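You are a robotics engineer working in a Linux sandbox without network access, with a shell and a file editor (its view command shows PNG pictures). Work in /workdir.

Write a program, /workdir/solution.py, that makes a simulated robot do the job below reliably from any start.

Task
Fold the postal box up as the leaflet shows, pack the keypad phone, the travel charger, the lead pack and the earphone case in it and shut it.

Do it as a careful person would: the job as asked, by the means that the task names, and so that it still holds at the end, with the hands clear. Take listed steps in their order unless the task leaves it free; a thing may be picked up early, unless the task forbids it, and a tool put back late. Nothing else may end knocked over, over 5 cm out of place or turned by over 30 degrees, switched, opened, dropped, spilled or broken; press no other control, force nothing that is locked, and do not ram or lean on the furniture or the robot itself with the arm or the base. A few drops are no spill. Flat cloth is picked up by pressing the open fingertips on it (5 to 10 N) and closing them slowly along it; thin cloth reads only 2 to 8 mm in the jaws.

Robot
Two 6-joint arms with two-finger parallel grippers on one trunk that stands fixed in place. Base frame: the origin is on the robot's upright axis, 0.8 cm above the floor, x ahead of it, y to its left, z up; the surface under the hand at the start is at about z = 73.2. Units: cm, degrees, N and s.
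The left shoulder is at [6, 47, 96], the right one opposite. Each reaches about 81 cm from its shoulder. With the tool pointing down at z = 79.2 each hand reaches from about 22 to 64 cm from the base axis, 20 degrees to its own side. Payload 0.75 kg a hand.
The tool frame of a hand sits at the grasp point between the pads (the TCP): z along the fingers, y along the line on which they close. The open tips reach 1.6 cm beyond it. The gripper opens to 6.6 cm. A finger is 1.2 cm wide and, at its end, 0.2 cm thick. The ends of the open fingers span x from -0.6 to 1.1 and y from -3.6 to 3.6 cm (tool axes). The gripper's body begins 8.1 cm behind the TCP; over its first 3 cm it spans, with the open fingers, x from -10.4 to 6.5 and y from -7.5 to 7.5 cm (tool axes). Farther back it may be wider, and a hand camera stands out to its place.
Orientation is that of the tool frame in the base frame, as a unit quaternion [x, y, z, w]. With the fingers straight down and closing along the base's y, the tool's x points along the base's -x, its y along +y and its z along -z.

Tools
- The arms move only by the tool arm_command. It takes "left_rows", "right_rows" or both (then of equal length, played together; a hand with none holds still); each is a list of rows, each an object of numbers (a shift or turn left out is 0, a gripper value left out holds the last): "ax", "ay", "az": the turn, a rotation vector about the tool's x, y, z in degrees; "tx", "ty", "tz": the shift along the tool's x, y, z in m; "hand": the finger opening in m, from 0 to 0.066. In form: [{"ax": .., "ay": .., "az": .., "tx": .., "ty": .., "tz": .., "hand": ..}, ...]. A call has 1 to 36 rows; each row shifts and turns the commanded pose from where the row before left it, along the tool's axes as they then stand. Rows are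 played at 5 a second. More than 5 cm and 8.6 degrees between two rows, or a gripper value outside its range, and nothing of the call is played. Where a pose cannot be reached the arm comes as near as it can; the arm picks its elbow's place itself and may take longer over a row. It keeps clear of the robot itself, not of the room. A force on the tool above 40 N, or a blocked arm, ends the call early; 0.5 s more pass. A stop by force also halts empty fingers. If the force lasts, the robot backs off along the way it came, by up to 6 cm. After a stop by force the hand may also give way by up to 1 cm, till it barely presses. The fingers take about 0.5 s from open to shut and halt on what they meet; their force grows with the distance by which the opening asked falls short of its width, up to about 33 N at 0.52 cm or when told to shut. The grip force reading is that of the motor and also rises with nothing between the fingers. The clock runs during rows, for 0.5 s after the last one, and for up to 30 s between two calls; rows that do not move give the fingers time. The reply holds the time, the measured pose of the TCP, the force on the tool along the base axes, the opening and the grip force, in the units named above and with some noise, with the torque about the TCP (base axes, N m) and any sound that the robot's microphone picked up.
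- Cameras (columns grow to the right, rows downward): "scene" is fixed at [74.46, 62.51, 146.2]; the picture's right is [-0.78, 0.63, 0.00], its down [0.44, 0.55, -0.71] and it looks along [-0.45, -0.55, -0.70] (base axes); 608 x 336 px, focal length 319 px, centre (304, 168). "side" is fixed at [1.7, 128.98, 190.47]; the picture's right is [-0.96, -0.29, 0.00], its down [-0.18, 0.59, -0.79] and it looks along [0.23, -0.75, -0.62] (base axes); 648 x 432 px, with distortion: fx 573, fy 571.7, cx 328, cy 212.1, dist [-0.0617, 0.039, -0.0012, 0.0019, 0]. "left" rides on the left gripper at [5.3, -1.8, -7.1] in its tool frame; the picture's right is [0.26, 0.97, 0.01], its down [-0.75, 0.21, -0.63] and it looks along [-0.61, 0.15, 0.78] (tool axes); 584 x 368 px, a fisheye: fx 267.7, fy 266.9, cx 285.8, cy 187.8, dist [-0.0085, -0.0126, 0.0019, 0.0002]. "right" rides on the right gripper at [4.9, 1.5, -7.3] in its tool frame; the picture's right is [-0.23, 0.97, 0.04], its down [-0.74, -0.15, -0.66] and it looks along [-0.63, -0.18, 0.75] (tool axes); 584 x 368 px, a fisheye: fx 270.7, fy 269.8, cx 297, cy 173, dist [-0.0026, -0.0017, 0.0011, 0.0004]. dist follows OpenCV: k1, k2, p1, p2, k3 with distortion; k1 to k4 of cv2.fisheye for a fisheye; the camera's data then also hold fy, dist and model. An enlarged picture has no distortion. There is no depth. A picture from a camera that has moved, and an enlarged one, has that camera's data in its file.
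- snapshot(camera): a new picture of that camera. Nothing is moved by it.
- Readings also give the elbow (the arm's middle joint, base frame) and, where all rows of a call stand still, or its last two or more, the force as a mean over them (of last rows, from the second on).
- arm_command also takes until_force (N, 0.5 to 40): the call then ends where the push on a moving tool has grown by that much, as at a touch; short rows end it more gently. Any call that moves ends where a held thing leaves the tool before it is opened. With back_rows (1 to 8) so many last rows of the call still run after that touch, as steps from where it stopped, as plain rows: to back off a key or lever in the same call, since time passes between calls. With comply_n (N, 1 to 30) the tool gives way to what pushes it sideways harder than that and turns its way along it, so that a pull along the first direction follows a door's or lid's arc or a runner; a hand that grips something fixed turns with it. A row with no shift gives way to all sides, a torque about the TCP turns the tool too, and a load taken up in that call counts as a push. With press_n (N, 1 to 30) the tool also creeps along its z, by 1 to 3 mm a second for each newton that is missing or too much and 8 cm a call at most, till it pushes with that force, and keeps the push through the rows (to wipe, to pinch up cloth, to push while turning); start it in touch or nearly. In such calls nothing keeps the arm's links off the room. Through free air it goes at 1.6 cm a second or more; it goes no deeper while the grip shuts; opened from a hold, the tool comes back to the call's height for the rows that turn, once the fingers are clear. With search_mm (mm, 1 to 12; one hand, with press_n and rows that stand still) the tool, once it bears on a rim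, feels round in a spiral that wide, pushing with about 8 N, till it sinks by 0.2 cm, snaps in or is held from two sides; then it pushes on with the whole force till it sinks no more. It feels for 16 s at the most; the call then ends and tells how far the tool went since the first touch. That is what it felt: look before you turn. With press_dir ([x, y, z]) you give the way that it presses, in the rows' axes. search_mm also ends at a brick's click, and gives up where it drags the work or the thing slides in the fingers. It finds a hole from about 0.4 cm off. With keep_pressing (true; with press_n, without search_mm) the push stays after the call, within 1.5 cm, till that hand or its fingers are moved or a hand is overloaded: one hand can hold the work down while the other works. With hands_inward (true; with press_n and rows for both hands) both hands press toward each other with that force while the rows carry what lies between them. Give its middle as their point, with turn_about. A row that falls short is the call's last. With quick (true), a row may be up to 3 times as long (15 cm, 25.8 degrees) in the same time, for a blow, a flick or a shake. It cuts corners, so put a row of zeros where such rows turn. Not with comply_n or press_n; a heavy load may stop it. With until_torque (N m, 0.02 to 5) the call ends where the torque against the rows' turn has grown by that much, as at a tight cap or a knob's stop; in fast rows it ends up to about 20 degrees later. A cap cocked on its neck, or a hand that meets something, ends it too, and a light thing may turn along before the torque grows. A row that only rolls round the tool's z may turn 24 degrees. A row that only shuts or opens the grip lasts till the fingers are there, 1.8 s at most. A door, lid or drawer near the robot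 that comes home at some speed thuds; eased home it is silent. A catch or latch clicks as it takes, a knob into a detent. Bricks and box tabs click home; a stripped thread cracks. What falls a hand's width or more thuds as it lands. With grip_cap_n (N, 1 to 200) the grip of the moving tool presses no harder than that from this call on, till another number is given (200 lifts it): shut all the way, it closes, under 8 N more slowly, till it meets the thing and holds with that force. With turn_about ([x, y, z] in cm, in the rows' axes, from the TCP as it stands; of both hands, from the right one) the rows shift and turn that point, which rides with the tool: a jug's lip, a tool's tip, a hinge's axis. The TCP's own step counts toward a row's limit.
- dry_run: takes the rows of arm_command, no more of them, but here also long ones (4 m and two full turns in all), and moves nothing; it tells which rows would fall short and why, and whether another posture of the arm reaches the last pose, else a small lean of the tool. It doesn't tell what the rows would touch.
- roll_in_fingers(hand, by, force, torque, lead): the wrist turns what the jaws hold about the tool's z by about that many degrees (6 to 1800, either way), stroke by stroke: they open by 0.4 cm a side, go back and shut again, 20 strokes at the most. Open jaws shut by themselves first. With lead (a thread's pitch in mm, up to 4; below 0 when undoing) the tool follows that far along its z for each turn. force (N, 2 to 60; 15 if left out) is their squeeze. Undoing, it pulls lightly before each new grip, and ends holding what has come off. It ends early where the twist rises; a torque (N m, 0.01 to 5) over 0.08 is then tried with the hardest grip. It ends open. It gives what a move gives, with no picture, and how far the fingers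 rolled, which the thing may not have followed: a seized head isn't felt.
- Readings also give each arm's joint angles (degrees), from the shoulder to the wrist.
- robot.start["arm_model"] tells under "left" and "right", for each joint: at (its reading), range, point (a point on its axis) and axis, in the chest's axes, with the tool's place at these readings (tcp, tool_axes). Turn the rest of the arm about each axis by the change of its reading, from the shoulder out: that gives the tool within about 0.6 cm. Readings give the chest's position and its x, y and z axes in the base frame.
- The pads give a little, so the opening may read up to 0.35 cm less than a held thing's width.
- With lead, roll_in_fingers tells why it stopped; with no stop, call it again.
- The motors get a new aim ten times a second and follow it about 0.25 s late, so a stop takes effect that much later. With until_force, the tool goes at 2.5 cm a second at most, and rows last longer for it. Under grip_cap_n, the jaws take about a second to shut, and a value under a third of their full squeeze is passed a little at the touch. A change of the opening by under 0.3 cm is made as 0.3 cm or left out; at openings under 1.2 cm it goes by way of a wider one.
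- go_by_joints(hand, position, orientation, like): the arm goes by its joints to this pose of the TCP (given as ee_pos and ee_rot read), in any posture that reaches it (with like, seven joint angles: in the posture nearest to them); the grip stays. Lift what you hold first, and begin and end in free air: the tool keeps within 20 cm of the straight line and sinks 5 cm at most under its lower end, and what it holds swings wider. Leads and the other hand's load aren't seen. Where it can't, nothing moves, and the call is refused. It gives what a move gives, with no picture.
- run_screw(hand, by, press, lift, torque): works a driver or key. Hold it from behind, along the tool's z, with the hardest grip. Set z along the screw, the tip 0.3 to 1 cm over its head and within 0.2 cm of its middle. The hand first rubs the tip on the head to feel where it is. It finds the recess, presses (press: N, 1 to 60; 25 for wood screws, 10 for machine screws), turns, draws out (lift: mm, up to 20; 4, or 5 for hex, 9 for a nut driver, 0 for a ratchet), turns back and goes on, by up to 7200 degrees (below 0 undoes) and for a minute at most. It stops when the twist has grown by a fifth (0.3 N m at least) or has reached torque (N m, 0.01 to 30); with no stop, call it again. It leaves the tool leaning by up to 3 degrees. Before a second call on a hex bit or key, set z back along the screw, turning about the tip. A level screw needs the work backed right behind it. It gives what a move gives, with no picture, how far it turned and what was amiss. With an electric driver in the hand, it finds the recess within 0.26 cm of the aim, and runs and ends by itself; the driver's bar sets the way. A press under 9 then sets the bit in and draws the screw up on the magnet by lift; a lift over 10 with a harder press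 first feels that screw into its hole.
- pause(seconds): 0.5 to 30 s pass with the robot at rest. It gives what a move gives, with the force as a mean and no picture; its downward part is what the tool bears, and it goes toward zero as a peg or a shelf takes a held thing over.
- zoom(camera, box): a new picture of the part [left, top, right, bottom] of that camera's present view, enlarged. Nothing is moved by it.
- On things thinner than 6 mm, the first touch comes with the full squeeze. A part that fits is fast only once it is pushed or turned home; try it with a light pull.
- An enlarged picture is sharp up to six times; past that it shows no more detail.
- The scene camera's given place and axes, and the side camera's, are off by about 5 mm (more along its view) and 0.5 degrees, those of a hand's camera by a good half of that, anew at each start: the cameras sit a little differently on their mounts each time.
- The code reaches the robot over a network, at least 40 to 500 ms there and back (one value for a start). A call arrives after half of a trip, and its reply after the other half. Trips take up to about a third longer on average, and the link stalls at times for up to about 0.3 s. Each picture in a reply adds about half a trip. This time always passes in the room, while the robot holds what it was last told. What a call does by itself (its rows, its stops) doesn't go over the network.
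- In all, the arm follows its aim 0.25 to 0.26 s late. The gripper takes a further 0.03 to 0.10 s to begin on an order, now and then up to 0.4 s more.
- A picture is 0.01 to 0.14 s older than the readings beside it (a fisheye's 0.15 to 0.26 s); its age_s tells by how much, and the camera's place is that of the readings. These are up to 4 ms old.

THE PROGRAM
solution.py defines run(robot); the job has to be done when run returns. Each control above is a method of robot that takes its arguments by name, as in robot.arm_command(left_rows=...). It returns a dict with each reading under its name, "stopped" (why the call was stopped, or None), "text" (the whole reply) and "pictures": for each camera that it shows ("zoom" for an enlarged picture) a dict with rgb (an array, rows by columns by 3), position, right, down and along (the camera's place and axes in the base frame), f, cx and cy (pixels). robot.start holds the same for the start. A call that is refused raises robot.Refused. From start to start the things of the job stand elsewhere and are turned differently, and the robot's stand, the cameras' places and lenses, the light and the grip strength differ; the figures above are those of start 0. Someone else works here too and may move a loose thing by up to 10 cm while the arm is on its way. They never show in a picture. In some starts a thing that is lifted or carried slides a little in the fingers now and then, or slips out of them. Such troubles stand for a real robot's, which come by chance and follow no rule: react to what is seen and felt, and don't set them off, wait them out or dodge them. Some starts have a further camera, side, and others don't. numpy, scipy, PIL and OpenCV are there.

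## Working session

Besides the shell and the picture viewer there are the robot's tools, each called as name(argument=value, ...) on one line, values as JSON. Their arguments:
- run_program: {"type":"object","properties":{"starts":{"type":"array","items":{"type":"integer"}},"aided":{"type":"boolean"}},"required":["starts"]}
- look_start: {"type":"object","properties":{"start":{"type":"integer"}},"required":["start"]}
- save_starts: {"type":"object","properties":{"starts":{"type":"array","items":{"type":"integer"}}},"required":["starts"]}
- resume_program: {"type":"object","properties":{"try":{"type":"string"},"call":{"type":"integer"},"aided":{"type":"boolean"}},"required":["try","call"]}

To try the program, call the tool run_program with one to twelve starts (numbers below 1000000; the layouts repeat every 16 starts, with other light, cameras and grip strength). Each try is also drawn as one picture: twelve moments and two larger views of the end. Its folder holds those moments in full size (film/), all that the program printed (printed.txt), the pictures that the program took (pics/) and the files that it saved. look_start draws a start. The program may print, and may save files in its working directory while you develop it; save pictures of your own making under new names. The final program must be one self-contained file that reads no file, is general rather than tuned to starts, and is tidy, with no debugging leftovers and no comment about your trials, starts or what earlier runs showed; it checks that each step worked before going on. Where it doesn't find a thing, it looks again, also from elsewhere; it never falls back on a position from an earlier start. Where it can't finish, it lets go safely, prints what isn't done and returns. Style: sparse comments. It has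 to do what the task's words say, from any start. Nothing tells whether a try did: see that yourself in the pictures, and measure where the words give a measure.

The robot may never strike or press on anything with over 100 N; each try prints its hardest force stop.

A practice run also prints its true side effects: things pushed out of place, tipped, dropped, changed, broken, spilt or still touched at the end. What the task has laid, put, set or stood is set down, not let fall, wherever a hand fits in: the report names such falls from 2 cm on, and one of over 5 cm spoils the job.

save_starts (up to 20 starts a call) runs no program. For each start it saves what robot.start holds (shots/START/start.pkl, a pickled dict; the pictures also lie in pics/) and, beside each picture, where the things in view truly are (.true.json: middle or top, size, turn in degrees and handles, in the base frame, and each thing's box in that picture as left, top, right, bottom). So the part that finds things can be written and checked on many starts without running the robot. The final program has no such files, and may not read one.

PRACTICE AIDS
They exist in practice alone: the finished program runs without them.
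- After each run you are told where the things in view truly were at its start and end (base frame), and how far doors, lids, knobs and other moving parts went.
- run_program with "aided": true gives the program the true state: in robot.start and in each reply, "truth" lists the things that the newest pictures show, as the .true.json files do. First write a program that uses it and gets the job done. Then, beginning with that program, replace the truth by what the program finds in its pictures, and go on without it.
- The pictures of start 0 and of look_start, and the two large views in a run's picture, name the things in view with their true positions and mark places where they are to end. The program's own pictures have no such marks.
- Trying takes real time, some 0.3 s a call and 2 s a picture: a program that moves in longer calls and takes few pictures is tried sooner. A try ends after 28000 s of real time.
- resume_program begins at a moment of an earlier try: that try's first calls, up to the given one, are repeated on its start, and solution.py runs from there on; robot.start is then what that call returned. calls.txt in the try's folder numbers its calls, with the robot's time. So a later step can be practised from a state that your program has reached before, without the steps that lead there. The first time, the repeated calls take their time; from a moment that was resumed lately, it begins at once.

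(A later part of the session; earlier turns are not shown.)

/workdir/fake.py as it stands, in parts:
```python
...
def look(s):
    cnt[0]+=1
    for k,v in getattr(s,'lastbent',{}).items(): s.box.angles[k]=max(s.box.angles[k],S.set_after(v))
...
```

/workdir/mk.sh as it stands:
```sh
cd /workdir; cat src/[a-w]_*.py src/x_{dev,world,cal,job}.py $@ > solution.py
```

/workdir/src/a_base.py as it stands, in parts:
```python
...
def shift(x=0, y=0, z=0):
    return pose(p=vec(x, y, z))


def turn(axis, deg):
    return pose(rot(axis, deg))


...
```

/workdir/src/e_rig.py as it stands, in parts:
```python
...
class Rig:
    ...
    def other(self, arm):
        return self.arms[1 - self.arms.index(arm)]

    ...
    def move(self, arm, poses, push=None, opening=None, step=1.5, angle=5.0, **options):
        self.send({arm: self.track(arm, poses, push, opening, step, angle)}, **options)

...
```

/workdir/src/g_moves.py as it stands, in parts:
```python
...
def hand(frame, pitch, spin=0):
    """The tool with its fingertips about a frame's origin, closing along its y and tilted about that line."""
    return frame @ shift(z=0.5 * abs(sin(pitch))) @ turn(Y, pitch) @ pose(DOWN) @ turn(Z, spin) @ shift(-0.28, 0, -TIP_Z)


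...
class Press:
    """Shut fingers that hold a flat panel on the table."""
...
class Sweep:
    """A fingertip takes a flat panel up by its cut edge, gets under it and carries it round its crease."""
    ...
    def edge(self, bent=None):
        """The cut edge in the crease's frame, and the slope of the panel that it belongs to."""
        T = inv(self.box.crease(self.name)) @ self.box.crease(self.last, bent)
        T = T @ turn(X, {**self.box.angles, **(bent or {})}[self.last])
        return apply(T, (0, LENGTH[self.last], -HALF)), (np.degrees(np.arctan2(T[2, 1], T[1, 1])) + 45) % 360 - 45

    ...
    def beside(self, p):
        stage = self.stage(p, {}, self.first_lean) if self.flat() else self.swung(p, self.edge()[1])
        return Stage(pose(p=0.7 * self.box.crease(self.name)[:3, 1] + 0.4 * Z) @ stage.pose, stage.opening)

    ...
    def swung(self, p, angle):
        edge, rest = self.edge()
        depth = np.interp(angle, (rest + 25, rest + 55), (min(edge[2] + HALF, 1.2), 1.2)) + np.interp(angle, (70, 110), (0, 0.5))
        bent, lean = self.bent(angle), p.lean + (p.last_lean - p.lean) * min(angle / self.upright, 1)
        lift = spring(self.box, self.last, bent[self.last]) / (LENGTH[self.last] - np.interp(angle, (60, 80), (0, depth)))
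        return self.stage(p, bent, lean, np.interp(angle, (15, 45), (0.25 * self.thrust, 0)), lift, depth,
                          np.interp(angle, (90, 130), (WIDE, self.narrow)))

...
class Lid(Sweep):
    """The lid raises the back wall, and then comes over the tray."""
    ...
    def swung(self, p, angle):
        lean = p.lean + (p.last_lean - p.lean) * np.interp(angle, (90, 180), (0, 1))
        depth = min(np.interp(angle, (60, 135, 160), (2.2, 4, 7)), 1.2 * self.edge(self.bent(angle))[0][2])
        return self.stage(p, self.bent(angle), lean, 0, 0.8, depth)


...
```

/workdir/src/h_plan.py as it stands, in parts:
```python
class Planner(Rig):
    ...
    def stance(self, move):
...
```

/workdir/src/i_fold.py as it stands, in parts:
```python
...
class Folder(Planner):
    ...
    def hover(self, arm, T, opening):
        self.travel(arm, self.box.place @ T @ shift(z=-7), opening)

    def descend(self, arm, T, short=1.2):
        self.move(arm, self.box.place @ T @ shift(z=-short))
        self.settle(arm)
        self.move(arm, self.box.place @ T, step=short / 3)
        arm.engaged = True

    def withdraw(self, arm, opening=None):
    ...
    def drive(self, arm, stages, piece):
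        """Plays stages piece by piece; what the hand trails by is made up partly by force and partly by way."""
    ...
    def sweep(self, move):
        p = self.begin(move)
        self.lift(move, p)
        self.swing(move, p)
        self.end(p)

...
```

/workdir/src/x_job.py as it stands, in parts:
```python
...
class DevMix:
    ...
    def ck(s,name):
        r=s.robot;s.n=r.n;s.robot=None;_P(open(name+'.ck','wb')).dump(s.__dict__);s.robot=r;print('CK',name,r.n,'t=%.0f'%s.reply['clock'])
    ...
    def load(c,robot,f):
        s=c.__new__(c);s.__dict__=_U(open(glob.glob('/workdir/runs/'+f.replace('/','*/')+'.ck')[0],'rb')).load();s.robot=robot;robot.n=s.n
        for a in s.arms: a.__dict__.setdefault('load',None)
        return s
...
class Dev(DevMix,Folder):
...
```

```bash
cd /workdir && cat src/i_fold.py src/x_*.py; cat /tmp/m.py
```

```text
FREE = np.zeros(6)


class Folder(Planner):
    """Carries out the moves on the box."""

    def hover(self, arm, T, opening):
        self.travel(arm, self.box.place @ T @ shift(z=-7), opening)

    def descend(self, arm, T, short=1.2):
        self.move(arm, self.box.place @ T @ shift(z=-short))
        self.settle(arm)
        self.move(arm, self.box.place @ T, step=short / 3)
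        arm.engaged = True

    def withdraw(self, arm, opening=None):
        if not arm.engaged:
            return
        if arm.push.any():
            self.move(arm, arm.goal, FREE)
        if opening is not None:
            self.jaws(arm, opening, grip_cap_n=200)
        self.move(arm, arm.goal @ shift(z=[-1.5, -7]), step=1.6)
        arm.engaged, arm.bias = False, FREE

    def press(self, move, p):
        arm, T = self.other(p.arm), move.hold.pose(p)
        self.hover(arm, T, 0)
        self.descend(arm, T)
        self.move(arm, arm.goal, wrench(-move.hold.force * Z, TIP_Z * arm.goal[:3, 2]))
        return arm

    def play(self, arm, stages, jaws=True, more=0, rest=0, step=0.7, angle=5.0):
        """Plays stages while the other hand takes up what the table's friction cannot; returns how far it trails."""
        place, holder = self.box.place, self.other(arm)
        poses = place @ [stage.pose for stage in stages]
        points = [apply(T, TIP_Z * Z) if stage.point is None else apply(place, stage.point) for stage, T in zip(stages, poses)]
        forces = np.array([stage.push + more * stage.way for stage in stages]) @ place[:3, :3].T
        tracks = {arm: self.track(arm, poses, wrench(forces, points - poses[:, :3, 3]),
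                                  [stage.opening for stage in stages] if jaws else None, step, angle)}
        if holder.engaged:
            level = np.array([push[:3] * (1, 1, 0) for _, push, _ in tracks[arm]])
            forces = holder.push[2] * Z - level * (1 - 2.5 / np.maximum(norm(level), 2.5))[:, None]
            tracks[holder] = [(holder.aim, push, None) for push in wrench(forces, TIP_Z * holder.goal[:3, 2])]
        self.send(tracks, rest)
        self.note(arm, stages[-1], more)
        return (points[-1] - apply(arm.pose @ inv(arm.goal), points[-1])) @ place[:3, :3]

    def drive(self, arm, stages, piece):
        """Plays stages piece by piece; what the hand trails by is made up partly by force and partly by way."""
        force = lead = 0
        for i in list(range(0, len(stages), piece)) + [-1, -1]:
            part = stages[i:][:piece]
            soft = arm.give(arm.aim, wrench(self.box.place[:3, :3] @ part[-1].way))[1]
            miss = self.play(arm, part, more=np.clip(force + lead / soft, -5, 14))
            lag = miss @ part[-1].way
            if part[-1] is stages[-1] and lag < 0.15 or norm(miss) > 2.5 and lag < 0:
                break
            share = 1 / (1 + 25 * soft ** 2)
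            force, lead = force + 0.7 * lag * (1 - share) / soft, lead + 0.7 * lag * share
        return miss

    def prepare(self, move):
        p = self.stance(move)
        if p.fault > 0.6:
            self.carry(self.place_for(move)[0])
            p = self.stance(move)
        return p

    def lift(self, move, p):
        """Takes a flat panel up by friction, far enough for its edge to stay off the table."""
        arm = p.arm
        for thrust in move.thrust * np.array([1, 1.2, 1.4, 1.2, 1.6]):
            if not move.flat():
                return
            self.descend(arm, move.beside(p).pose)
            flat = move.stage(p, {}, move.first_lean, 0, -6)
            self.play(arm, [flat._replace(pose=shift(z=-0.4) @ move.beside(p).pose), move.stage(p, {}, move.first_lean, thrust, -6),
                            move.stage(p, {}, p.lean, thrust, -1)], step=0.3, angle=3)
            stages = [move.lifted(p, t * move.top, thrust * min(2.5 - 2 * t, 1)) for t in np.linspace(0, 1, 16)]
            self.drive(arm, stages, 6)
            self.play(arm, [move.lifted(p, 0.7 * move.top, 0.3 * thrust), move.beside(p)], step=0.4)
            self.look()
        raise Failed(f'the {move.name} does not come up')

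    def swing(self, move, p):
        if move.beside(p).opening != p.arm.asked:
            self.withdraw(p.arm)
            self.hover(p.arm, *move.beside(p)[:2])
        self.descend(p.arm, move.beside(p).pose)
        self.drive(p.arm, move.stroke(p), 4)
        sets = {name: max(set_after(angle), self.box.angles[name]) for name, angle in move.bent(move.to).items()}
        self.box.angles.update(sets)
        back = [move.swung(p, angle) for angle in np.linspace(move.to, move.edge()[1] - 15, 9)[1:]]
        self.play(p.arm, back, step=1.5)
        self.withdraw(p.arm)

    def begin(self, move):
        p = self.prepare(move)
        self.press(move, p)
        self.hover(p.arm, *move.stages(p)[0][:2])
        self.look()
        return p

    def end(self, p):
        self.withdraw(p.arm)
        self.withdraw(self.other(p.arm))
        self.look()

    def sweep(self, move):
        p = self.begin(move)
        self.lift(move, p)
        self.swing(move, p)
        self.end(p)

    def roll(self, move):
        p = self.begin(move)
        self.lift(move, p)
        self.descend(p.arm, move.beside(p).pose)
        self.drive(p.arm, move.stroke(p), 5)
        self.drive(p.arm, [move.rolled(p, t) for t in np.linspace(0, 4, 12)], 3)
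        self.heard = ''
        for _ in range(4):
            self.play(p.arm, [move.rolled(p, t) for t in np.linspace(4, 5, 6)])
            self.jaws(p.arm, 0, rest=4)
            self.send({p.arm: [(p.arm.aim, FREE, p.arm.opening + wider) for wider in np.repeat((0.35, 0.7, 1.05), 3)]})
            if self.heard:
                break
        self.withdraw(p.arm, 3.8)
        self.end(p)

    def take(self, arm, T):
        self.hover(arm, T, 4.0)
        self.look()
        self.descend(arm, T, 3.5)
        self.jaws(arm, 0)

    def tuck(self, move):
        p = self.begin(move)
        stages = move.stroke(p)
        self.descend(p.arm, stages[0].pose)
        self.drive(p.arm, stages[1:], 5)
        self.play(p.arm, [move.stage(p, angle)._replace(push=np.zeros(3)) for angle in (140, 110, 80)], step=1.5)
        self.end(p)

    def carry(self, target):
        handles = [name for name in ('side+', 'side-', 'front', 'wing+', 'wing-') if self.box.angles[name] > 70]
        moves = [Carry(self.box, name, target) for name in handles]
        move, p = min(((move, self.stance(move)) for move in moves), key=lambda pair: pair[1].score)
        stages = move.stages(p)
        self.take(p.arm, stages[0].pose)
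        self.play(p.arm, stages, False, step=1.2, angle=3)
        self.box.place = target
        self.withdraw(p.arm, 4.0)
        self.look()
CAL={(12, 'left'): [0.12651, -0.26467, -0.00448, -0.0008, -0.00153, -0.00057, 0.13581, 0.24641, -0.16618, -0.49828, 0.54536, -0.68307, -0.16982, 0.21976, -0.01491, -0.00207, -0.00302, -0.00179], (12, 'right'): [0.53076, -0.1911, 0.05766, 0.00095, -0.00261, 0.00029, 0.06955, 0.1536, 0.14612, -0.1584, 1.26543, 0.00828, -0.27429, -0.09272, -0.52204, 0.00151, -0.00372, -0.00254], (6, 'left'): [0.46623, 0.02803, -0.18389, -0.00399, 0.01006, 0.00209, -0.51953, -0.37763, -0.35425, 2.2354, 1.60172, 1.57278, -0.02514, 0.26676, -0.63874, -0.00055, -0.00305, -0.00343], (6, 'right'): [0.14425, -0.31181, -0.11762, 0.00338, 0.00384, -0.00199, -0.49466, -0.10195, -0.37114, 1.93003, 0.96885, 0.37216, -0.14302, -0.17928, -0.20196, 0.00147, -0.00142, -0.00051]}
import pickle
LOG=[]
class Rec:
    def __init__(s,robot):
        s.r=robot; s.start=robot.start; s.Refused=robot.Refused; s.n=0
        LOG.append(('start',{},robot.start))
    def __getattr__(s,name):
        def f(**kw):
            s.n+=1
            r=getattr(s.r,name)(**kw)
            LOG.append((name,kw,r))
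            return r
        return f
    def save(s):
        pickle.dump(LOG,open('log.pkl','wb'))
def Tof(r,side):
    return pose(Rotation.from_quat(r[side+'_ee_rot']).as_matrix(),r[side+'_ee_pos'])
import io, time, traceback
def show(p): return ' '.join(f'{k.replace("hold_","h")}={v:.1f}' if k!='arm' else v.side for k,v in vars(p).items())
def tname(k):
    n=k.replace('postal box ','').replace('lid ','').replace('wall top','rim').replace(' wall','')
    if n.startswith('left '): n=n[5:]+'-'
    if n.startswith('right '): n=n[6:]+'+'
    return n
class _P(pickle.Pickler):
    def persistent_id(s,o):
        if isinstance(o,type) and globals().get(o.__name__) is o and o.__module__==Rec.__module__: return o.__name__
class _U(pickle.Unpickler):
    def persistent_load(s,n): return globals()[n]
class DevMix:
    verbose=1;watch=()
    def ck(s,name):
        r=s.robot;s.n=r.n;s.robot=None;_P(open(name+'.ck','wb')).dump(s.__dict__);s.robot=r;print('CK',name,r.n,'t=%.0f'%s.reply['clock'])
    @classmethod
    def load(c,robot,f):
        s=c.__new__(c);s.__dict__=_U(open(glob.glob('/workdir/runs/'+f.replace('/','*/')+'.ck')[0],'rb')).load();s.robot=robot;robot.n=s.n
        for a in s.arms: a.__dict__.setdefault('load',None)
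        return s
    def stance(s,move):
        p=super().stance(move);isinstance(move,Carry) or print(' plan',type(move).__name__,getattr(move,'name',''),show(p));return p
    def place_for(s,move):
        T,p=super().place_for(move);print(' place',T[:2,3].round(1),heading(T).round(),'fault %.1f'%p.fault);return T,p
    def tangles(s,r):
        return {tname(t['name']):t['now'] for t in r.get('truth',[]) if 'now' in t and t['name'].startswith('postal')}
    def note(s,arm,stage,more=0):
        A=s.tangles(s.reply);e=s.box.place[:3,:3].T@(arm.pose[:3,3]-arm.goal[:3,3])
        b=[t for t in s.reply.get('truth',[]) if t['name']=='postal box']
        bb=' box %s %s %s'%((b[0]['centre']-s.box.place[:3,3]).round(1),round(wrap(b[0]['yaw']-heading(s.box.place))),b[0]['tilt']) if b else ''
        if s.verbose: print('   ',' '.join('%.0f/%.0f'%(v,A.get(k,np.nan)) for k,v in (stage.bent or {}).items()),'|',' '.join('%.0f'%A.get(k,np.nan) for k in s.watch),'e',e.round(1),'w',arm.opening,'m%.1f'%more,bb if s.verbose>1 else '',s.heard)
class Dev(DevMix,Folder):
    def zoomat(s,p,r,cam='scene'):
        V=s.cams[cam];p=apply(s.box.place,p);u=V.pixels(p);w=r*V.f[0]/norm(p-V.T[:3,3])
        s.reply=dict(s.reply,truth=s.robot.zoom(camera=cam,box=[int(max(u[0]-w,0)),int(max(u[1]-w*.7,0)),int(min(u[0]+w,V.w)),int(min(u[1]+w*.7,V.h))])['truth'])
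    def look(s):
        s.zoomat(*s.focus)
        r=s.reply;A=s.tangles(r);s.box.angles.update(A);P=[];Q=[];yaw=None
        for t in r['truth']:
            n=tname(t['name'])
            if n in ('side+','side-','front','back','lid','flap','rim','inner'): P.append(s.box.crease(n)[:3,3]);Q.append(t['pivot'])
            if t['name']=='postal box': P.append((0,0,0));Q.append(t['centre']);yaw=t['yaw']
        yaw=heading(s.box.place) if yaw is None else yaw
        x=least_squares(lambda x:np.r_[(apply(pose(rot(Z,x[2]),(x[0],x[1],0)),P)-Q)[:,:2].ravel(),(x[2]-yaw)*.01],[*Q[0][:2],yaw]).x
        s.box.place=pose(rot(Z,x[2]),(x[0],x[1],s.box.place[2,3]))
        print('  look',x.round(1),' '.join('%s=%.0f'%kv for kv in A.items() if abs(kv[1])>1))
def fresh(robot,st):
    J=Dev(robot);world(J,st);J.cams={k:View(v) for k,v in robot.start['pictures'].items()};J.focus=((0,-6,0),16)
    for a in J.arms: a.errors=np.array(CAL[st,a.side])
    return J
def run(robot):
    import sys
    robot=Rec(robot);so=sys.stdout;sys.stdout=open('dev.txt','w')
    try: main(robot)
    except Exception: traceback.print_exc(limit=-2,file=so)
    finally: robot.save();sys.stdout.close();sys.stdout=so
base=Press((-7,0,7),(-6,0,6));lid=Press((-7,0,7),(16,21.7,27));lid2=Press((-7,0,7),(17.5,20,24))
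def aimcam(J,arm,target,eye,opening=0):
    best=None
    for roll in range(-180,180,15):
        z=unit(np.array(target,float)-eye);x=unit(np.cross(z,Z));C=J.box.place@pose(np.array([x,np.cross(z,x),z]).T,eye)@turn(Z,roll)
        T=C@inv(arm.camera)
        c,q=J.hand_cost(arm,T,opening,J.box.solids(None,J.box.place),room=1);o=J.other(arm)
        c=c+J.crowding(arm.balls(q,opening),o.balls(o.aim,o.opening))+.001*np.abs(q-arm.aim).max()
        if best is None or c<best[0]: best=(c,T)
    return best
def handzoom(J,arm,p,r):
    V=J.cams[arm.side];C=arm.camera_pose(arm.q);p=apply(J.box.place,p);u=V.pixels(p,C);w=r*V.f[0]/norm(p-C[:3,3])
    print('zoom',u,w)
    J.robot.zoom(camera=arm.side,box=[int(np.clip(u[0]-w,0,V.w-50)),int(np.clip(u[1]-w,0,V.h-50)),int(np.clip(u[0]+w,50,V.w)),int(np.clip(u[1]+w,50,V.h))])
import json, glob
_LEAF=[((181,78),(325,104)),((581,82),(725,84)),((1019,90),(1163,104)),((1504,93),(1640,55)),((162,418),(308,400)),((594,360),(738,374)),((997,392),(1133,345)),((1506,358),(1650,364)),((221,634),(366,635)),((581,678),(724,686)),((1030,678),(1177,665)),((1487,646),(1630,674)),((176,941),(320,942)),((664,940),(809,944)),((1054,928),(1191,966)),((1494,946),(1637,920))]
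_EDGE=[((35,219),(442,224)),((520,250),(884,192)),((900,262),(1290,212)),((1380,237),(1768,218)),((50,555),(442,530)),((490,522),(884,484)),((930,555),(1320,463)),((1380,476),(1768,530)),((43,751),(442,797)),((490,835),(884,778)),((915,836),(1326,758)),((1380,800),(1768,836)),((45,1075),(440,1077)),((500,1091),(884,1065)),((935,1075),(1326,1090)),((1370,1104),(1768,1070))]
def _xy(p,s): return np.array([90-(p[1]-289*(s//4))/3.4,65-(p[0]-442*(s%4))/3.4])
def _quad(pp,s,deep,inset=0):
    a,b=_xy(pp[0],s),_xy(pp[1],s);d=unit(b-a);n=np.array([-d[1],d[0]])
    return np.array([a+inset*n,b+inset*n,b+(deep-inset)*n,a+(deep-inset)*n])
def world(rig,s):
    b=json.load(open('/workdir/boxposes.json'))[str(s)];s%=16
    rig.box=Box(pose(rot(Z,np.degrees(b[3])),b[:3]));rig.table=b[2]-.14
    rig.top=_quad(_EDGE[s],s,65)
    rig.fixtures=[prism(_quad(_LEAF[s],s,19.3,i),0,rig.table+h) for i,h in ((0,8),(2.9,17),(6,26.5))]
class Guide:
    ranges = dict(hold_x=(-4, 0, 4), hold_way=(-45, 0, 45), hold_turn=(-270, 0, 270), hold_lean=(35, 45, 55))
    force = 0
    @staticmethod
    def pose(p, y=-9.6, z=3.2):
        return shift(p.hold_x, y, z) @ turn(Z, p.hold_way) @ turn(X, p.hold_lean) @ hand(turn(Z, p.hold_turn), 0)
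def main(robot):
    J=Dev.load(robot,'060/c');J.watch=('flap','wing+','wing-','side+','side-');J.verbose=2;J.focus=((0,0,6),22)
    mv=Lid(J.box,Guide,180);p=J.stance(mv);a=p.arm;h=J.other(a)
    J.hover(h,Guide.pose(p),0);J.descend(h,Guide.pose(p));h.engaged=False
    J.hover(a,*mv.beside(p)[:2]);J.look();J.descend(a,mv.beside(p).pose)
    J.drive(a,[mv.swung(p,t) for t in np.linspace(mv.edge()[1],160,24)],4);J.look();J.p=p;J.mv=mv;J.ck('a')
    P=J.box.place
    J.move(h,P@Guide.pose(p,-10,8));J.move(h,P@Guide.pose(p,-6.7,8),wrench(P[:3,1]*1.0),step=.5);J.note(h,mv.swung(p,160));J.look()
    for t,y,z in ((164,-7,7),(168,-7.3,6)):
        J.send({a:J.track(a,P@mv.swung(p,t).pose,step=.3),h:J.track(h,P@Guide.pose(p,y,z),step=.5)});J.note(h,mv.swung(p,t))
    J.look();J.ck('b')
    J.move(h,P@Guide.pose(p,-10,8),FREE);J.note(h,mv.swung(p,168))
    J.drive(a,[mv.swung(p,t) for t in np.linspace(170,181,6)],2);J.look();J.ck('c')
    J.withdraw(a);J.look();robot.pause(seconds=10);J.look()
```

```bash
cd /workdir && ls runs/061*/ runs/061*/pics && cat runs/061*/dev.txt && cat /tmp/q.py mont.py ed.py fake.py
```

```text
runs/061_start6/:
a.ck
b.ck
c.ck
calls.txt
dev.txt
film
film.png
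log.pkl
pics
printed.txt
solution.py

runs/061_start6/pics:
652_zoom.json
652_zoom.png
660_zoom.json
660_zoom.png
671_zoom.json
671_zoom.png
674_zoom.json
674_zoom.png
677_zoom.json
677_zoom.png
684_zoom.json
684_zoom.png
687_zoom.json
687_zoom.png
690_zoom.json
690_zoom.png
 plan Lid back along=3.2 pitch=17.3 lean=-41.1 last_lean=-47.9 spin=0.0 hx=-0.5 hway=-9.7 hturn=-40.4 hlean=43.3 fault=0.0 score=0.3 right
  look [ 44.5  14.8 177.7] rim=84 front=89 inner=95 flap=80 front ear+=90 wing+=91 side-=90 lid=12 side+=90 back ear-=85
    49/nan 12/13 | 80 91 99 90 90 e [0.1 0.1 0.1] w 6.6 m0.0  box [-0.1  0.1  0. ] -1 0 
    69/nan 12/17 | 80 91 99 90 90 e [0.1 0.  0.1] w 6.6 m0.1  box [0.1 1.  0. ] -1 0 
    89/nan 12/20 | 80 91 99 90 90 e [ 0.   0.1 -0.1] w 6.6 m0.2  box [0.1 1.  0. ] -2 0 
    90/nan 31/25 | 80 91 99 90 90 e [-0.1  0.  -0.1] w 6.6 m0.4  box [-0.1  1.   0. ] -3 0 
    90/nan 50/45 | 80 91 99 90 90 e [-0.1  0.   0.2] w 6.58 m0.4  box [-0.1  1.   0. ] -3 0 
    90/90 70/68 | 80 91 nan 90 nan e [ 0.1 -0.  -0.1] w 6.58 m0.7  box [-0.1  1.   0. ] -3 0 
  look [ 44.4  15.8 174.7] rim=84 front=89 inner=95 flap=80 lid=68 wing+=91 front ear+=90 side+=90 back ear+=90 back=90
CK a 604 t=1041
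    90/90 70/69 | 93 91 nan 90 nan e [-0.2 -0.4  0.3] w 0.0 m0.0  box [ 0.1 -0.4  0. ] -2 0 
  look [ 44.5  15.4 173.5] flap=93 rim=84 lid=69 inner=95 front=89 wing+=91 front ear+=90 side+=90 back ear+=90 back=90
    90/90 74/75 | 92 91 nan 90 nan e [-0.2 -0.3  0.4] w 0.0 m0.0  box [0. 0. 0.] -1 0 
    90/90 78/75 | 92 91 nan 90 nan e [-0.3 -0.4  0.3] w 0.0 m0.0  box [0.1 0.2 0. ] -2 0 
  look [ 44.6  15.6 171. ] flap=92 rim=85 front=89 inner=94 lid=75 wing+=91 side+=90 back=90 back ear+=90 wing-=99
CK b 610 t=1048
    90/90 78/75 | 92 91 99 90 nan e [-0.1 -0.4 -0. ] w 0.0 m0.0  box [0. 0. 0.] 0 0 
    90/90 82/75 | 90 91 99 90 nan e [-0.4 -0.2  1.2] w 6.54 m0.0  box [0.2 0.5 0. ] 0 0 
    90/90 87/75 | 90 91 99 90 nan e [-0.4 -0.3  1.9] w 6.51 m2.2  box [0.2 0.7 0. ] 0 0 
    90/90 91/75 | 90 91 99 90 nan e [-0.7 -0.1  2.6] w 6.51 m5.7  box [0.6 1.7 0. ] -2 0 
    90/89 91/76 | 89 91 99 90 nan e [-0.7  0.   2.6] w 6.45 m10.4  box [0.6 1.7 0. ] -2 0 
    90/86 91/80 | 85 91 99 90 nan e [-0.8  0.3  2.5] w 6.42 m14.0  box [0.6 1.7 0. ] -2 0 
  look [ 45.2  17.3 169.3] flap=85 rim=88 lid=80 front=89 inner=91 wing+=91 side+=90 back=86 back ear+=89 wing-=99
CK c 617 t=1055
  look [ 43.9  15.9 171. ] rim=88 lid=65 flap=64 wing+=91 front=89 inner=91 side+=90 back ear+=89 back=83 wing-=99
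  look [ 43.9  15.9 171.1] rim=88 lid=65 flap=64 wing+=91 front=89 inner=91 side+=90 back ear+=89 back=83 wing-=99
import pickle,glob,sys,numpy as np
L=pickle.load(open(glob.glob(f'/workdir/runs/{sys.argv[1]}*/log.pkl')[0],'rb'))
s=sys.argv[4] if len(sys.argv)>4 else 'left'
for i,(n,kw,r) in list(enumerate(L))[int(sys.argv[2]):int(sys.argv[3])]:
    if 'left_force' in r:
        A={t['name'][11:]:t['now'] for t in r.get('truth',[]) if 'now' in t}
        print(i,[k[0]+str(len(v)) for k,v in kw.items() if 'rows' in k],r[s+'_ee_pos'],r[s+'_force'],r[s+'_grip_width'],r[s+'_finger_force'],[A.get(k) for k in ('front wall','wall top','inner wall')],(r['stopped'] or '')[:50])
import sys
from PIL import Image, ImageDraw
def mont(files,out,cols=3,w=None,labels=True):
    ims=[Image.open(f).convert('RGB') for f in files]
    if w: ims=[i.resize((w,int(i.height*w/i.width)),Image.LANCZOS) for i in ims]
    W=max(i.width for i in ims);H=max(i.height for i in ims)
    rows=(len(ims)+cols-1)//cols
    m=Image.new('RGB',(W*cols,H*rows))
    d=ImageDraw.Draw(m)
    for k,i in enumerate(ims):
        m.paste(i,(W*(k%cols),H*(k//cols)))
        if labels: d.text((W*(k%cols)+3,H*(k//cols)+3),files[k].split('/')[-1],fill=(255,255,0))
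    m.save(out)
if __name__=='__main__':
    mont(sys.argv[4:],sys.argv[1],int(sys.argv[2]),int(sys.argv[3]) or None)
def sub(f,a,b):
    f='/workdir/src/'+f; s=open(f).read(); assert s.count(a)==1,(f,s.count(a),a); open(f,'w').write(s.replace(a,b))
def between(f,a,b,new):
    f='/workdir/src/'+f; s=open(f).read(); i=s.index(a); j=s.index(b,i+1) if b else len(s); open(f,'w').write(s[:i]+new+s[j:])
# offline smoke test: python fake.py START  (ideal arms, no contacts)
import sys,pickle,os,numpy as np,traceback
os.makedirs('/tmp/fk',exist_ok=True);os.chdir('/tmp/fk')
sys.path.insert(0,'/workdir');import solution as S
class Fake:
    class Refused(Exception): pass
    def __init__(s,st): s.start=pickle.load(open(f'/workdir/shots/{st}/start.pkl','rb'));s.n=0
def send(self,tracks,rest=0,**o):
    for arm,track in tracks.items():
        o=arm.divided([arm.order(*step) for step in track])
        for row in arm.rows(o,len(o)): assert np.isfinite(list(row.values())).all()
        arm.q=arm.aim;arm.opening=arm.asked
S.Rig.send=send
cnt=[0]
def look(s):
    cnt[0]+=1
    for k,v in getattr(s,'lastbent',{}).items(): s.box.angles[k]=max(s.box.angles[k],S.set_after(v))
def note(s,arm,stage,more=0):
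    b=s.__dict__.setdefault('lastbent',{})
    for k,v in (stage.bent or {}).items(): b[k]=max(b.get(k,0),v)
S.Dev.look=look;S.DevMix.note=note;S.DevMix.ck=lambda s,n:None
try: S.main(Fake(int(sys.argv[1])))
except Exception: traceback.print_exc(limit=-3)
```

View /workdir/start0/pics/000_scene.png

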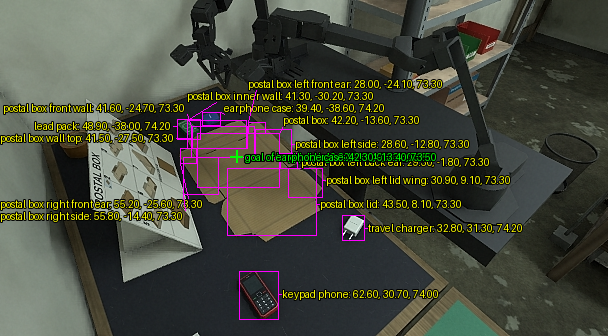

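```bash
cd /workdir && python mont.py /tmp/o.png 4 440 runs/061*/pics/*.png
```

```text
(no output)
```

View /tmp/o.png

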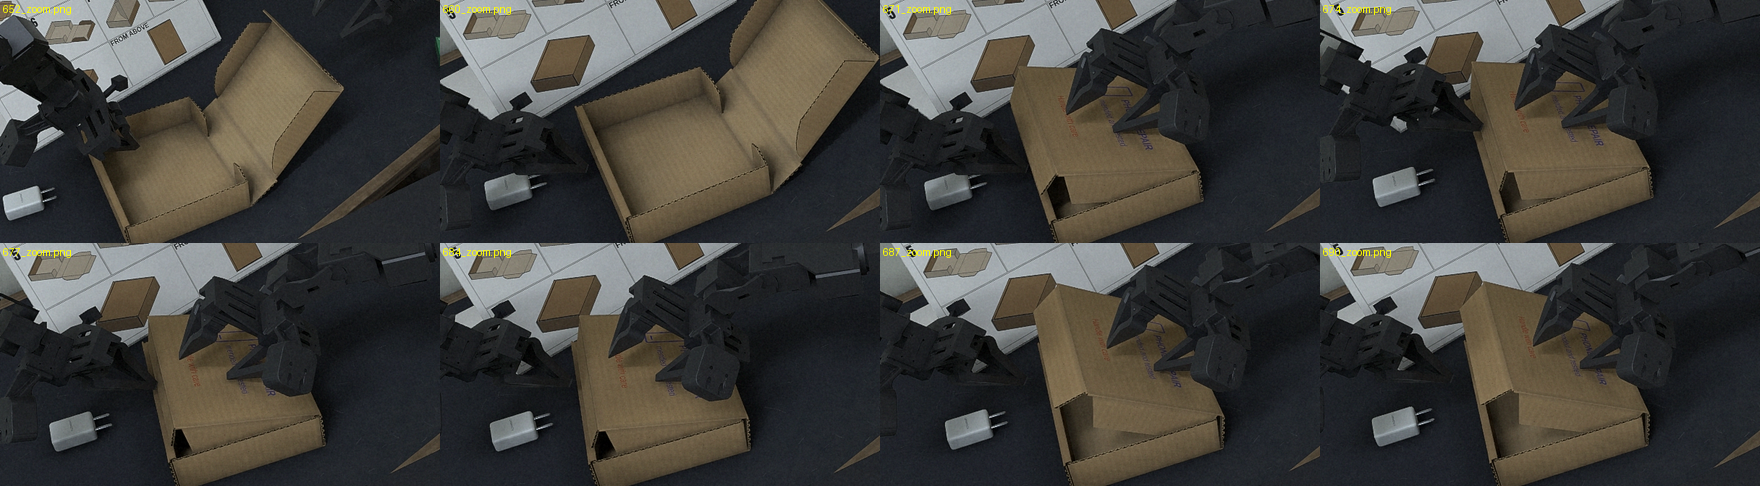

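```bash
cd /workdir && python - <<'E'
import json
T=json.load(open('shots/6/pics/000_scene.true.json')) if __import__('os').path.exists('shots/6/pics/000_scene.true.json') else None
import glob
print(glob.glob('shots/6/*/*'))
for t in (T if isinstance(T,list) else T.get('things',T)):
    print({k:v for k,v in t.items() if k not in ('box',)})
E
cat > /tmp/m.py <<'E'
class Guide:
    ranges = dict(hold_x=(-4, 0, 4), hold_way=(-45, 0, 45), hold_turn=(-270, 0, 270), hold_lean=(35, 45, 55))
    force = 0
    @staticmethod
    def pose(p, y=-9.6, z=3.2):
        return shift(p.hold_x, y, z) @ turn(Z, p.hold_way) @ turn(X, p.hold_lean) @ hand(turn(Z, p.hold_turn), 0)
def main(robot):
    J=Dev.load(robot,'060/b');J.watch=('flap','wing+','wing-','side+','side-');J.verbose=2;J.focus=((0,24,0),18)
    J.sweep(Sweep(J.box,'flap',lid2,184));J.ck('a');J.focus=((0,8,5),26)
    J.sweep(Lid(J.box,Press((-7,0,7),(-5,0,4),15),120));J.ck('b');J.focus=((0,0,6),22)
    mv=Lid(J.box,Guide,180);p=J.stance(mv);a=p.arm;h=J.other(a)
    J.hover(h,Guide.pose(p),0);J.descend(h,Guide.pose(p));h.engaged=False
    J.hover(a,*mv.beside(p)[:2]);J.look();J.descend(a,mv.beside(p).pose)
    J.drive(a,[mv.swung(p,t) for t in np.linspace(mv.edge()[1],160,24)],4);J.look();J.p=p;J.mv=mv;J.ck('c')
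    J.drive(a,[mv.swung(p,t) for t in np.linspace(162,181,10)],2);J.look();J.ck('d')
    J.withdraw(a);J.move(a,shift(z=10)@a.goal);J.look();robot.pause(seconds=10);J.look()
E
bash mk.sh /tmp/m.py && python fake.py 6 | tail -3
```

```text
['shots/6/pics/000_scene.png', 'shots/6/pics/000_left.json', 'shots/6/pics/000_left.png', 'shots/6/pics/000_side.true.json', 'shots/6/pics/000_scene.json', 'shots/6/pics/000_scene.true.json', 'shots/6/pics/000_right.true.json', 'shots/6/pics/000_right.png', 'shots/6/pics/000_left.true.json', 'shots/6/pics/000_side.json', 'shots/6/pics/000_right.json', 'shots/6/pics/000_side.png']
{'name': 'postal box', 'centre': [42.6, 4.8, 75.0], 'size': [22.3, 17.3, 0.3], 'yaw': -170.0, 'tilt': 0, 'foot_top_z': [74.8, 75.1]}
{'name': 'keypad phone', 'centre': [28.9, 32.0, 75.7], 'size': [5.2, 12.1, 1.8], 'yaw': 128.0, 'tilt': 0, 'foot_top_z': [74.8, 76.6]}
{'name': 'postal box inside', 'top': [42.6, 4.6, 75.1], 'size': [19.6, 13.6], 'yaw': -170.0}
{'name': 'travel charger', 'centre': [50.0, 32.9, 75.8], 'size': [3.7, 6.8, 2.0], 'yaw': 174.0, 'tilt': 0, 'foot_top_z': [74.8, 76.8]}
{'name': 'lead pack', 'centre': [46.4, -41.3, 75.8], 'size': [4.3, 9.1, 1.9], 'yaw': -123.0, 'tilt': 0, 'foot_top_z': [74.8, 76.7]}
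{'name': 'earphone case', 'centre': [38.7, -36.0, 75.8], 'size': [5.2, 5.8, 1.9], 'yaw': -59.0, 'tilt': 0, 'foot_top_z': [74.8, 76.8]}
{'name': 'postal box right front ear', 'centre': [27.2, 13.6, 75.0], 'handles': [[27.3, 15.9, 75.0]], 'moves': 'turns', 'axis': [0.99, 0.17, 0.0], 'pivot': [27.7, 10.7, 75.0], 'now': -0.0, 'shut_open': [90.0, 0.0]}
{'name': 'postal box right lid wing', 'centre': [33.9, -19.1, 75.0], 'handles': [[32.7, -20.4, 75.0]], 'moves': 'turns', 'axis': [-0.17, 0.99, 0.0], 'pivot': [35.7, -18.5, 75.0], 'now': 0.0, 'shut_open': [90.0, 0.0]}
{'name': 'postal box right side', 'centre': [29.1, 2.5, 75.0], 'moves': 'turns', 'axis': [-0.17, 0.99, 0.0], 'pivot': [31.6, 2.9, 75.0], 'now': 0.0, 'shut_open': [90.0, 0.0]}
{'name': 'postal box right back ear', 'centre': [31.0, -8.4, 75.0], 'handles': [[31.8, -10.4, 75.0]], 'moves': 'turns', 'axis': [-0.99, -0.17, 0.0], 'pivot': [30.5, -5.7, 75.0], 'now': 0.0, 'shut_open': [90.0, 0.0]}
{'name': 'postal box front wall', 'centre': [40.7, 15.7, 75.0], 'moves': 'turns', 'axis': [0.99, 0.17, 0.0], 'pivot': [41.1, 13.3, 75.0], 'now': -0.0, 'shut_open': [90.0, 0.0]}
{'name': 'postal box wall top', 'centre': [40.2, 18.5, 75.0], 'moves': 'turns', 'axis': [0.99, 0.17, 0.0], 'pivot': [40.3, 18.1, 75.0], 'now': -0.0, 'shut_open': [90.0, 0.0]}
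{'name': 'postal box lid', 'centre': [46.2, -16.6, 75.0], 'moves': 'turns', 'axis': [-0.99, -0.17, 0.0], 'pivot': [44.8, -8.6, 75.0], 'now': 0.0, 'shut_open': [90.0, 0.0]}
{'name': 'postal box inner wall', 'centre': [39.7, 21.2, 75.0], 'handles': [[39.5, 22.8, 75.0]], 'moves': 'turns', 'axis': [0.99, 0.17, 0.0], 'pivot': [40.1, 18.8, 75.0], 'now': -0.0, 'shut_open': [90.0, 0.0]}
{'name': 'postal box back wall', 'centre': [44.4, -6.2, 75.0], 'moves': 'turns', 'axis': [-0.99, -0.17, 0.0], 'pivot': [44.0, -3.8, 75.0], 'now': -0.0, 'shut_open': [90.0, 0.0]}
{'name': 'postal box lid flap', 'centre': [48.0, -26.6, 75.0], 'handles': [[48.2, -27.9, 75.0]], 'moves': 'turns', 'axis': [-0.99, -0.17, 0.0], 'pivot': [47.6, -24.7, 75.0], 'now': 0.0, 'shut_open': [90.0, 0.0]}
 plan Sweep flap along=-0.3 pitch=-20.0 lean=-28.2 last_lean=-12.6 spin=0.0 hx=2.5 hy=19.2 hturn=-25.6 hlean=11.1 hpitch=26.5 fault=0.0 score=0.2 right
 plan Lid back along=-0.4 pitch=17.1 lean=-41.9 last_lean=-40.2 spin=180.0 hx=-2.3 hy=-0.7 hturn=-110.6 hlean=6.5 hpitch=27.7 fault=0.1 score=0.3 right
 plan Lid back along=2.7 pitch=17.1 lean=-43.4 last_lean=-48.0 spin=0.0 hx=0.7 hway=-5.0 hturn=-46.8 hlean=42.7 fault=0.0 score=0.2 rightTraceback (most recent call last):
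  File "/workdir/fake.py", line 22, in <module>
    try: S.main(Fake(int(sys.argv[1])))
         ~~~~~~^^^^^^^^^^^^^^^^^^^^^^^^
  File "/workdir/solution.py", line 1152, in main
    J.withdraw(a);J.move(a,shift(z=10)@a.goal);J.look();robot.pause(seconds=10);J.look()
                                                        ^^^^^^^^^^^
AttributeError: 'Fake' object has no attribute 'pause'
```

resume_program(try="060_start6", call=552, aided=true)

```text
start 6: the program ran to its end; ended at 1122 s after 91 calls; force stops 0; side effects: post box front is still touched; picture: runs/062_start6/film.png
truly, at the start (base frame, cm): postal box middle [42.6, 4.8, 75.0], turned -170.0 degrees; keypad phone middle [28.9, 32.0, 75.7], turned 128.0 degrees; postal box inside top [42.6, 4.6, 75.1], turned -170.0 degrees; travel charger middle [50.0, 32.9, 75.8], turned 174.0 degrees; lead pack middle [46.4, -41.3, 75.8], turned -123.0 degrees; earphone case middle [38.7, -36.0, 75.8], turned -59.0 degrees; postal box right front ear middle [27.2, 13.6, 75.0], turned to -0.0 degrees (shut 90.0, open 0.0); postal box right lid wing middle [33.9, -19.1, 75.0], turned to 0.0 degrees (shut 90.0, open 0.0); postal box right side middle [29.1, 2.5, 75.0], turned to 0.0 degrees (shut 90.0, open 0.0); postal box right back ear middle [31.0, -8.4, 75.0], turned to 0.0 degrees (shut 90.0, open 0.0); postal box front wall middle [40.7, 15.7, 75.0], turned to -0.0 degrees (shut 90.0, open 0.0); postal box wall top middle [40.2, 18.5, 75.0], turned to -0.0 degrees (shut 90.0, open 0.0); postal box lid middle [46.2, -16.6, 75.0], turned to 0.0 degrees (shut 90.0, open 0.0); postal box inner wall middle [39.7, 21.2, 75.0], turned to -0.0 degrees (shut 90.0, open 0.0); postal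 box back wall middle [44.4, -6.2, 75.0], turned to -0.0 degrees (shut 90.0, open 0.0); postal box lid flap middle [48.0, -26.6, 75.0], turned to 0.0 degrees (shut 90.0, open 0.0)
truly, at the end (base frame, cm): postal box middle [44.8, 15.5, 75.0], turned 178.0 degrees; keypad phone middle [28.9, 32.0, 75.7], turned 128.0 degrees; postal box inside top [44.8, 15.3, 75.1], turned 178.0 degrees; travel charger middle [50.0, 32.9, 75.8], turned 174.0 degrees; lead pack middle [46.4, -41.3, 75.8], turned -123.0 degrees; earphone case middle [34.9, -39.3, 75.8], turned -60.0 degrees; postal box wall top middle [45.1, 23.9, 79.9], turned to 84.3 degrees (shut 90.0, open 0.0); postal box front wall middle [45.1, 24.2, 77.4], turned to 89.4 degrees (shut 90.0, open 0.0); postal box inner wall middle [45.1, 23.5, 77.5], turned to 94.8 degrees (shut 90.0, open 0.0); postal box right front ear middle [36.9, 24.1, 77.4], turned to 89.6 degrees (shut 90.0, open 0.0); postal box right side middle [33.7, 15.9, 77.4], turned to 90.3 degrees (shut 90.0, open 0.0); postal box left side middle [56.0, 15.2, 77.4], turned to 89.6 degrees (shut 90.0, open 0.0); postal box right lid wing middle [33.7, -0.7, 85.7], turned to 91.1 degrees (shut 90.0, open 0.0); postal box right back ear middle [36.2, 7.3, 77.4], turned to 86.3 degrees (shut 90.0, open 0.0); postal box lid middle [44.3, -2.3, 84.2], turned to 11.6 degrees (shut 90.0, open 0.0); postal box left back ear middle [53.0, 6.7, 77.4], turned to 85.4 degrees (shut 90.0, open 0.0)
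truly, parts that move: postal box right front ear turns from 90 (shut) to 0 (open) degrees: -0 at the start, -0 to 89.6 on the way, 89.6 at the end; postal box right lid wing turns from 90 (shut) to 0 (open) degrees: 0 at the start, 0 to 165.8 on the way, 91.1 at the end; postal box right side turns from 90 (shut) to 0 (open) degrees: 0 at the start, 0 to 91.4 on the way, 90.3 at the end; postal box right back ear turns from 90 (shut) to 0 (open) degrees: 0 at the start, 0 to 90.1 on the way, 86.3 at the end; postal box front wall turns from 90 (shut) to 0 (open) degrees: -0 at the start, -0 to 89.4 on the way, 89.4 at the end; postal box wall top turns from 90 (shut) to 0 (open) degrees: -0 at the start, -0 to 84.3 on the way, 84.3 at the end; postal box lid turns from 90 (shut) to 0 (open) degrees: 0 at the start, 0 to 28.7 on the way, 11.6 at the end; postal box inner wall turns from 90 (shut) to 0 (open) degrees: -0 at the start, -0 to 94.9 on the way, 94.8 at the end
```

```bash
cd /workdir && cat runs/062*/dev.txt; cat runs/062*/printed.txt; python mont.py /tmp/o.png 4 440 runs/062*/pics/*.png
```

```text
 plan Sweep flap along=-0.3 pitch=-20.0 lean=-28.2 last_lean=-12.6 spin=0.0 hx=2.5 hy=19.2 hturn=-25.6 hlean=11.1 hpitch=26.5 fault=0.0 score=0.2 right
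  look [ 44.3  14.6 176.7] wing+=91 flap=80 back ear+=85 wing-=99 back ear-=84 side+=91 side-=90 inner=95
    90/91 | 91 91 99 91 90 e [-0.1  0.1  0.1] w 6.6 m0.0  box [-0.  0.  0.] 0 0 
    110/118 | 118 91 99 91 90 e [ 0.  -0.4  0.3] w 4.77 m0.1  box [-0.  0.  0.] 0 0 
    130/137 | 137 91 99 91 90 e [ 0.2 -0.7  0.4] w 3.04 m-0.3  box [-0.  0.  0.] 0 0 
    149/152 | 152 91 99 91 90 e [ 0.2 -0.7  0.3] w 3.02 m-0.9  box [-0.  0.  0.] 0 0 
    169/170 | 170 91 99 91 90 e [ 0.3 -0.5  0. ] w 2.99 m-1.6  box [-0.  0.  0.] 0 0 
    184/172 | 172 91 99 91 90 e [ 0.3 -0.4  0.6] w 2.99 m-1.5  box [-0.  0.  0.] 0 0 
    184/172 | 172 91 99 91 90 e [ 0.3 -0.4  0.6] w 2.95 m0.2  box [-0.  0.  0.] 0 0 
    184/172 | 172 91 99 91 90 e [ 0.3 -0.4  0.6] w 2.93 m1.9  box [-0.  0.  0.] 0 0 
    86/100 | 100 91 99 91 90 e [ 0.   0.1 -0.3] w 6.6 m0.0  box [-0.  0.  0.] 0 0 
  look [ 44.4  14.5 176.7] back ear+=85 flap=100 wing+=91 wing-=99 back ear-=84 side+=91 side-=90 inner=95
CK a 578 t=981
 plan Lid back along=0.5 pitch=14.2 lean=-49.6 last_lean=-32.7 spin=180.0 hx=1.6 hy=-1.2 hturn=-58.4 hlean=0.1 hpitch=18.9 fault=0.0 score=0.2 right
  look [ 44.3  14.6 176.7] inner=95 front=89 rim=84 flap=100 front ear+=90 side+=91 back ear+=85 side-=90
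     | 100 91 99 91 nan e [-0.1  0.1  0. ] w 6.6 m0.0  box [-0.  0.  0.] 0 0 
    15/nan -0/9 | 100 91 nan 91 90 e [-0.2  0.1  0.2] w 6.6 m0.0  box [-0.  0.  0.] 0 0 
    33/16 -0/21 | 100 nan nan 91 90 e [ 0.2 -0.  -0. ] w 6.6 m-0.4  box [-0.  0.  0.] 0 0 
    45/25 -0/26 | 100 nan nan 91 90 e [ 0.3 -0.1 -0.2] w 6.6 m-0.3  box [-0.  0.  0.] 0 0 
     | 100 91 nan 91 90 e [-0.   0.1 -0.1] w 6.6 m0.0  box [-0.   0.2  0. ] 0 0 
  look [ 44.3  14.8 177.4] flap=99 inner=95 front=89 rim=84 lid=8 front ear+=90 side+=91 wing+=91 back ear+=85 side-=90
    10/nan 8/10 | 99 91 99 91 nan e [-0.   0.1 -0.2] w 6.6 m0.0  box [-0. -0.  0.] 0 0 
    29/nan 8/20 | 99 91 99 91 nan e [ 0.1  0.1 -0.4] w 6.6 m0.5  box [-0. -0.  0.] 0 0 
    49/36 8/26 | 99 91 nan 90 nan e [ 0.2 -0.  -0.1] w 6.6 m1.2  box [-0. -0.  0.] 0 0 
    68/55 8/26 | 99 91 nan 90 nan e [ 0.1 -0.  -0. ] w 6.6 m1.2  box [-0. -0.  0.] 0 0 
    88/76 8/26 | 99 91 nan 90 nan e [ 0.2 -0.1 -0.4] w 6.6 m1.2  box [-0. -0.  0.] 0 0 
    90/90 25/26 | 99 91 nan 90 nan e [ 0.  -0.  -0.5] w 6.6 m1.0  box [-0. -0.  0.] 0 0 
    90/90 30/29 | 99 91 nan 90 nan e [-0.1  0.2 -0.2] w 6.6 m0.7  box [0.1 0.1 0. ] 0 0 
    30/36 9/11 | 99 91 nan 90 nan e [-0.1 -0.   0.1] w 6.6 m0.0  box [0.1 0.1 0. ] 0 0 
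  look [ 44.4  14.4 177.3] rim=84 flap=99 inner=95 front=89 front ear+=90 side+=90 lid=10 back ear+=86 side-=90 wing+=91
CK b 613 t=1064
 plan Lid back along=2.8 pitch=17.4 lean=-43.2 last_lean=-47.7 spin=0.0 hx=-0.1 hway=3.7 hturn=4.0 hlean=47.5 fault=0.0 score=0.2 right
  look [ 44.4  14.4 177.3] rim=84 front=89 inner=95 front ear+=90 flap=99 side+=90 side-=90 wing+=91 lid=10 back ear+=86
    59/nan 10/12 | 102 91 99 90 90 e [ 0.1 -0.2  0. ] w 6.6 m0.0  box [0.4 1.1 0. ] 1 0 
    77/nan 10/12 | 100 91 99 90 90 e [-0.1 -0.  -0.2] w 6.6 m-0.3  box [0.4 1.1 0. ] 1 0 
    90/nan 15/12 | 100 91 nan 90 90 e [-0.1  0.  -0.4] w 6.6 m-0.3  box [0.4 1.1 0. ] 1 0 
    90/38 34/12 | nan 91 nan 90 90 e [-0.1  0.2 -0.6] w 6.6 m-0.3  box [0.4 1.1 0. ] 1 0 
    90/38 52/12 | nan 91 nan 90 90 e [-0.4  0.2 -0.5] w 6.6 m-0.5  box [0.4 1.1 0. ] 1 0 
    90/38 70/nan | nan 91 nan 90 90 e [-0.4  0.2 -0.2] w 6.6 m-0.9  box [0.4 1.1 0. ] 1 0 
  look [ 44.8  15.5 178.2] rim=84 front=89 inner=95 front ear+=90 side+=90 back ear+=86 back=38 side-=90 back ear-=85 wing+=91
CK c 631 t=1100
    90/38 74/nan | nan 91 nan 90 90 e [-0.4  0.3 -0.7] w 6.6 m0.0  box [-0. -0.  0.] 0 0 
    90/38 78/12 | nan nan nan 90 90 e [-0.6  0.3 -0.5] w 6.6 m-1.1  box [-0. -0.  0.] 0 0 
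    90/38 83/12 | nan nan nan 90 90 e [-0.7  0.2 -0.2] w 6.6 m-2.0  box [-0. -0.  0.] 0 0 
    90/38 87/12 | nan nan nan 90 90 e [-0.8  0.   0.3] w 6.6 m-2.2  box [-0. -0.  0.] 0 0 
    90/38 91/12 | nan nan nan 90 90 e [-0.7  0.3 -0.2] w 6.6 m-1.6  box [-0. -0.  0.] 0 0 
  look [ 44.8  15.5 178.2] rim=84 front=89 inner=95 front ear+=90 side+=90 back ear+=86 back=38 side-=90 back ear-=85 lid=12
CK d 637 t=1106
  look [ 44.8  15.5 178.1] rim=84 front=89 inner=95 front ear+=90 side+=90 side-=90 wing+=91 back ear+=86 lid=12 back ear-=85
  look [ 44.8  15.5 178.1] rim=84 front=89 inner=95 front ear+=90 side+=90 side-=90 wing+=91 back ear+=86 lid=12 back ear-=85
```

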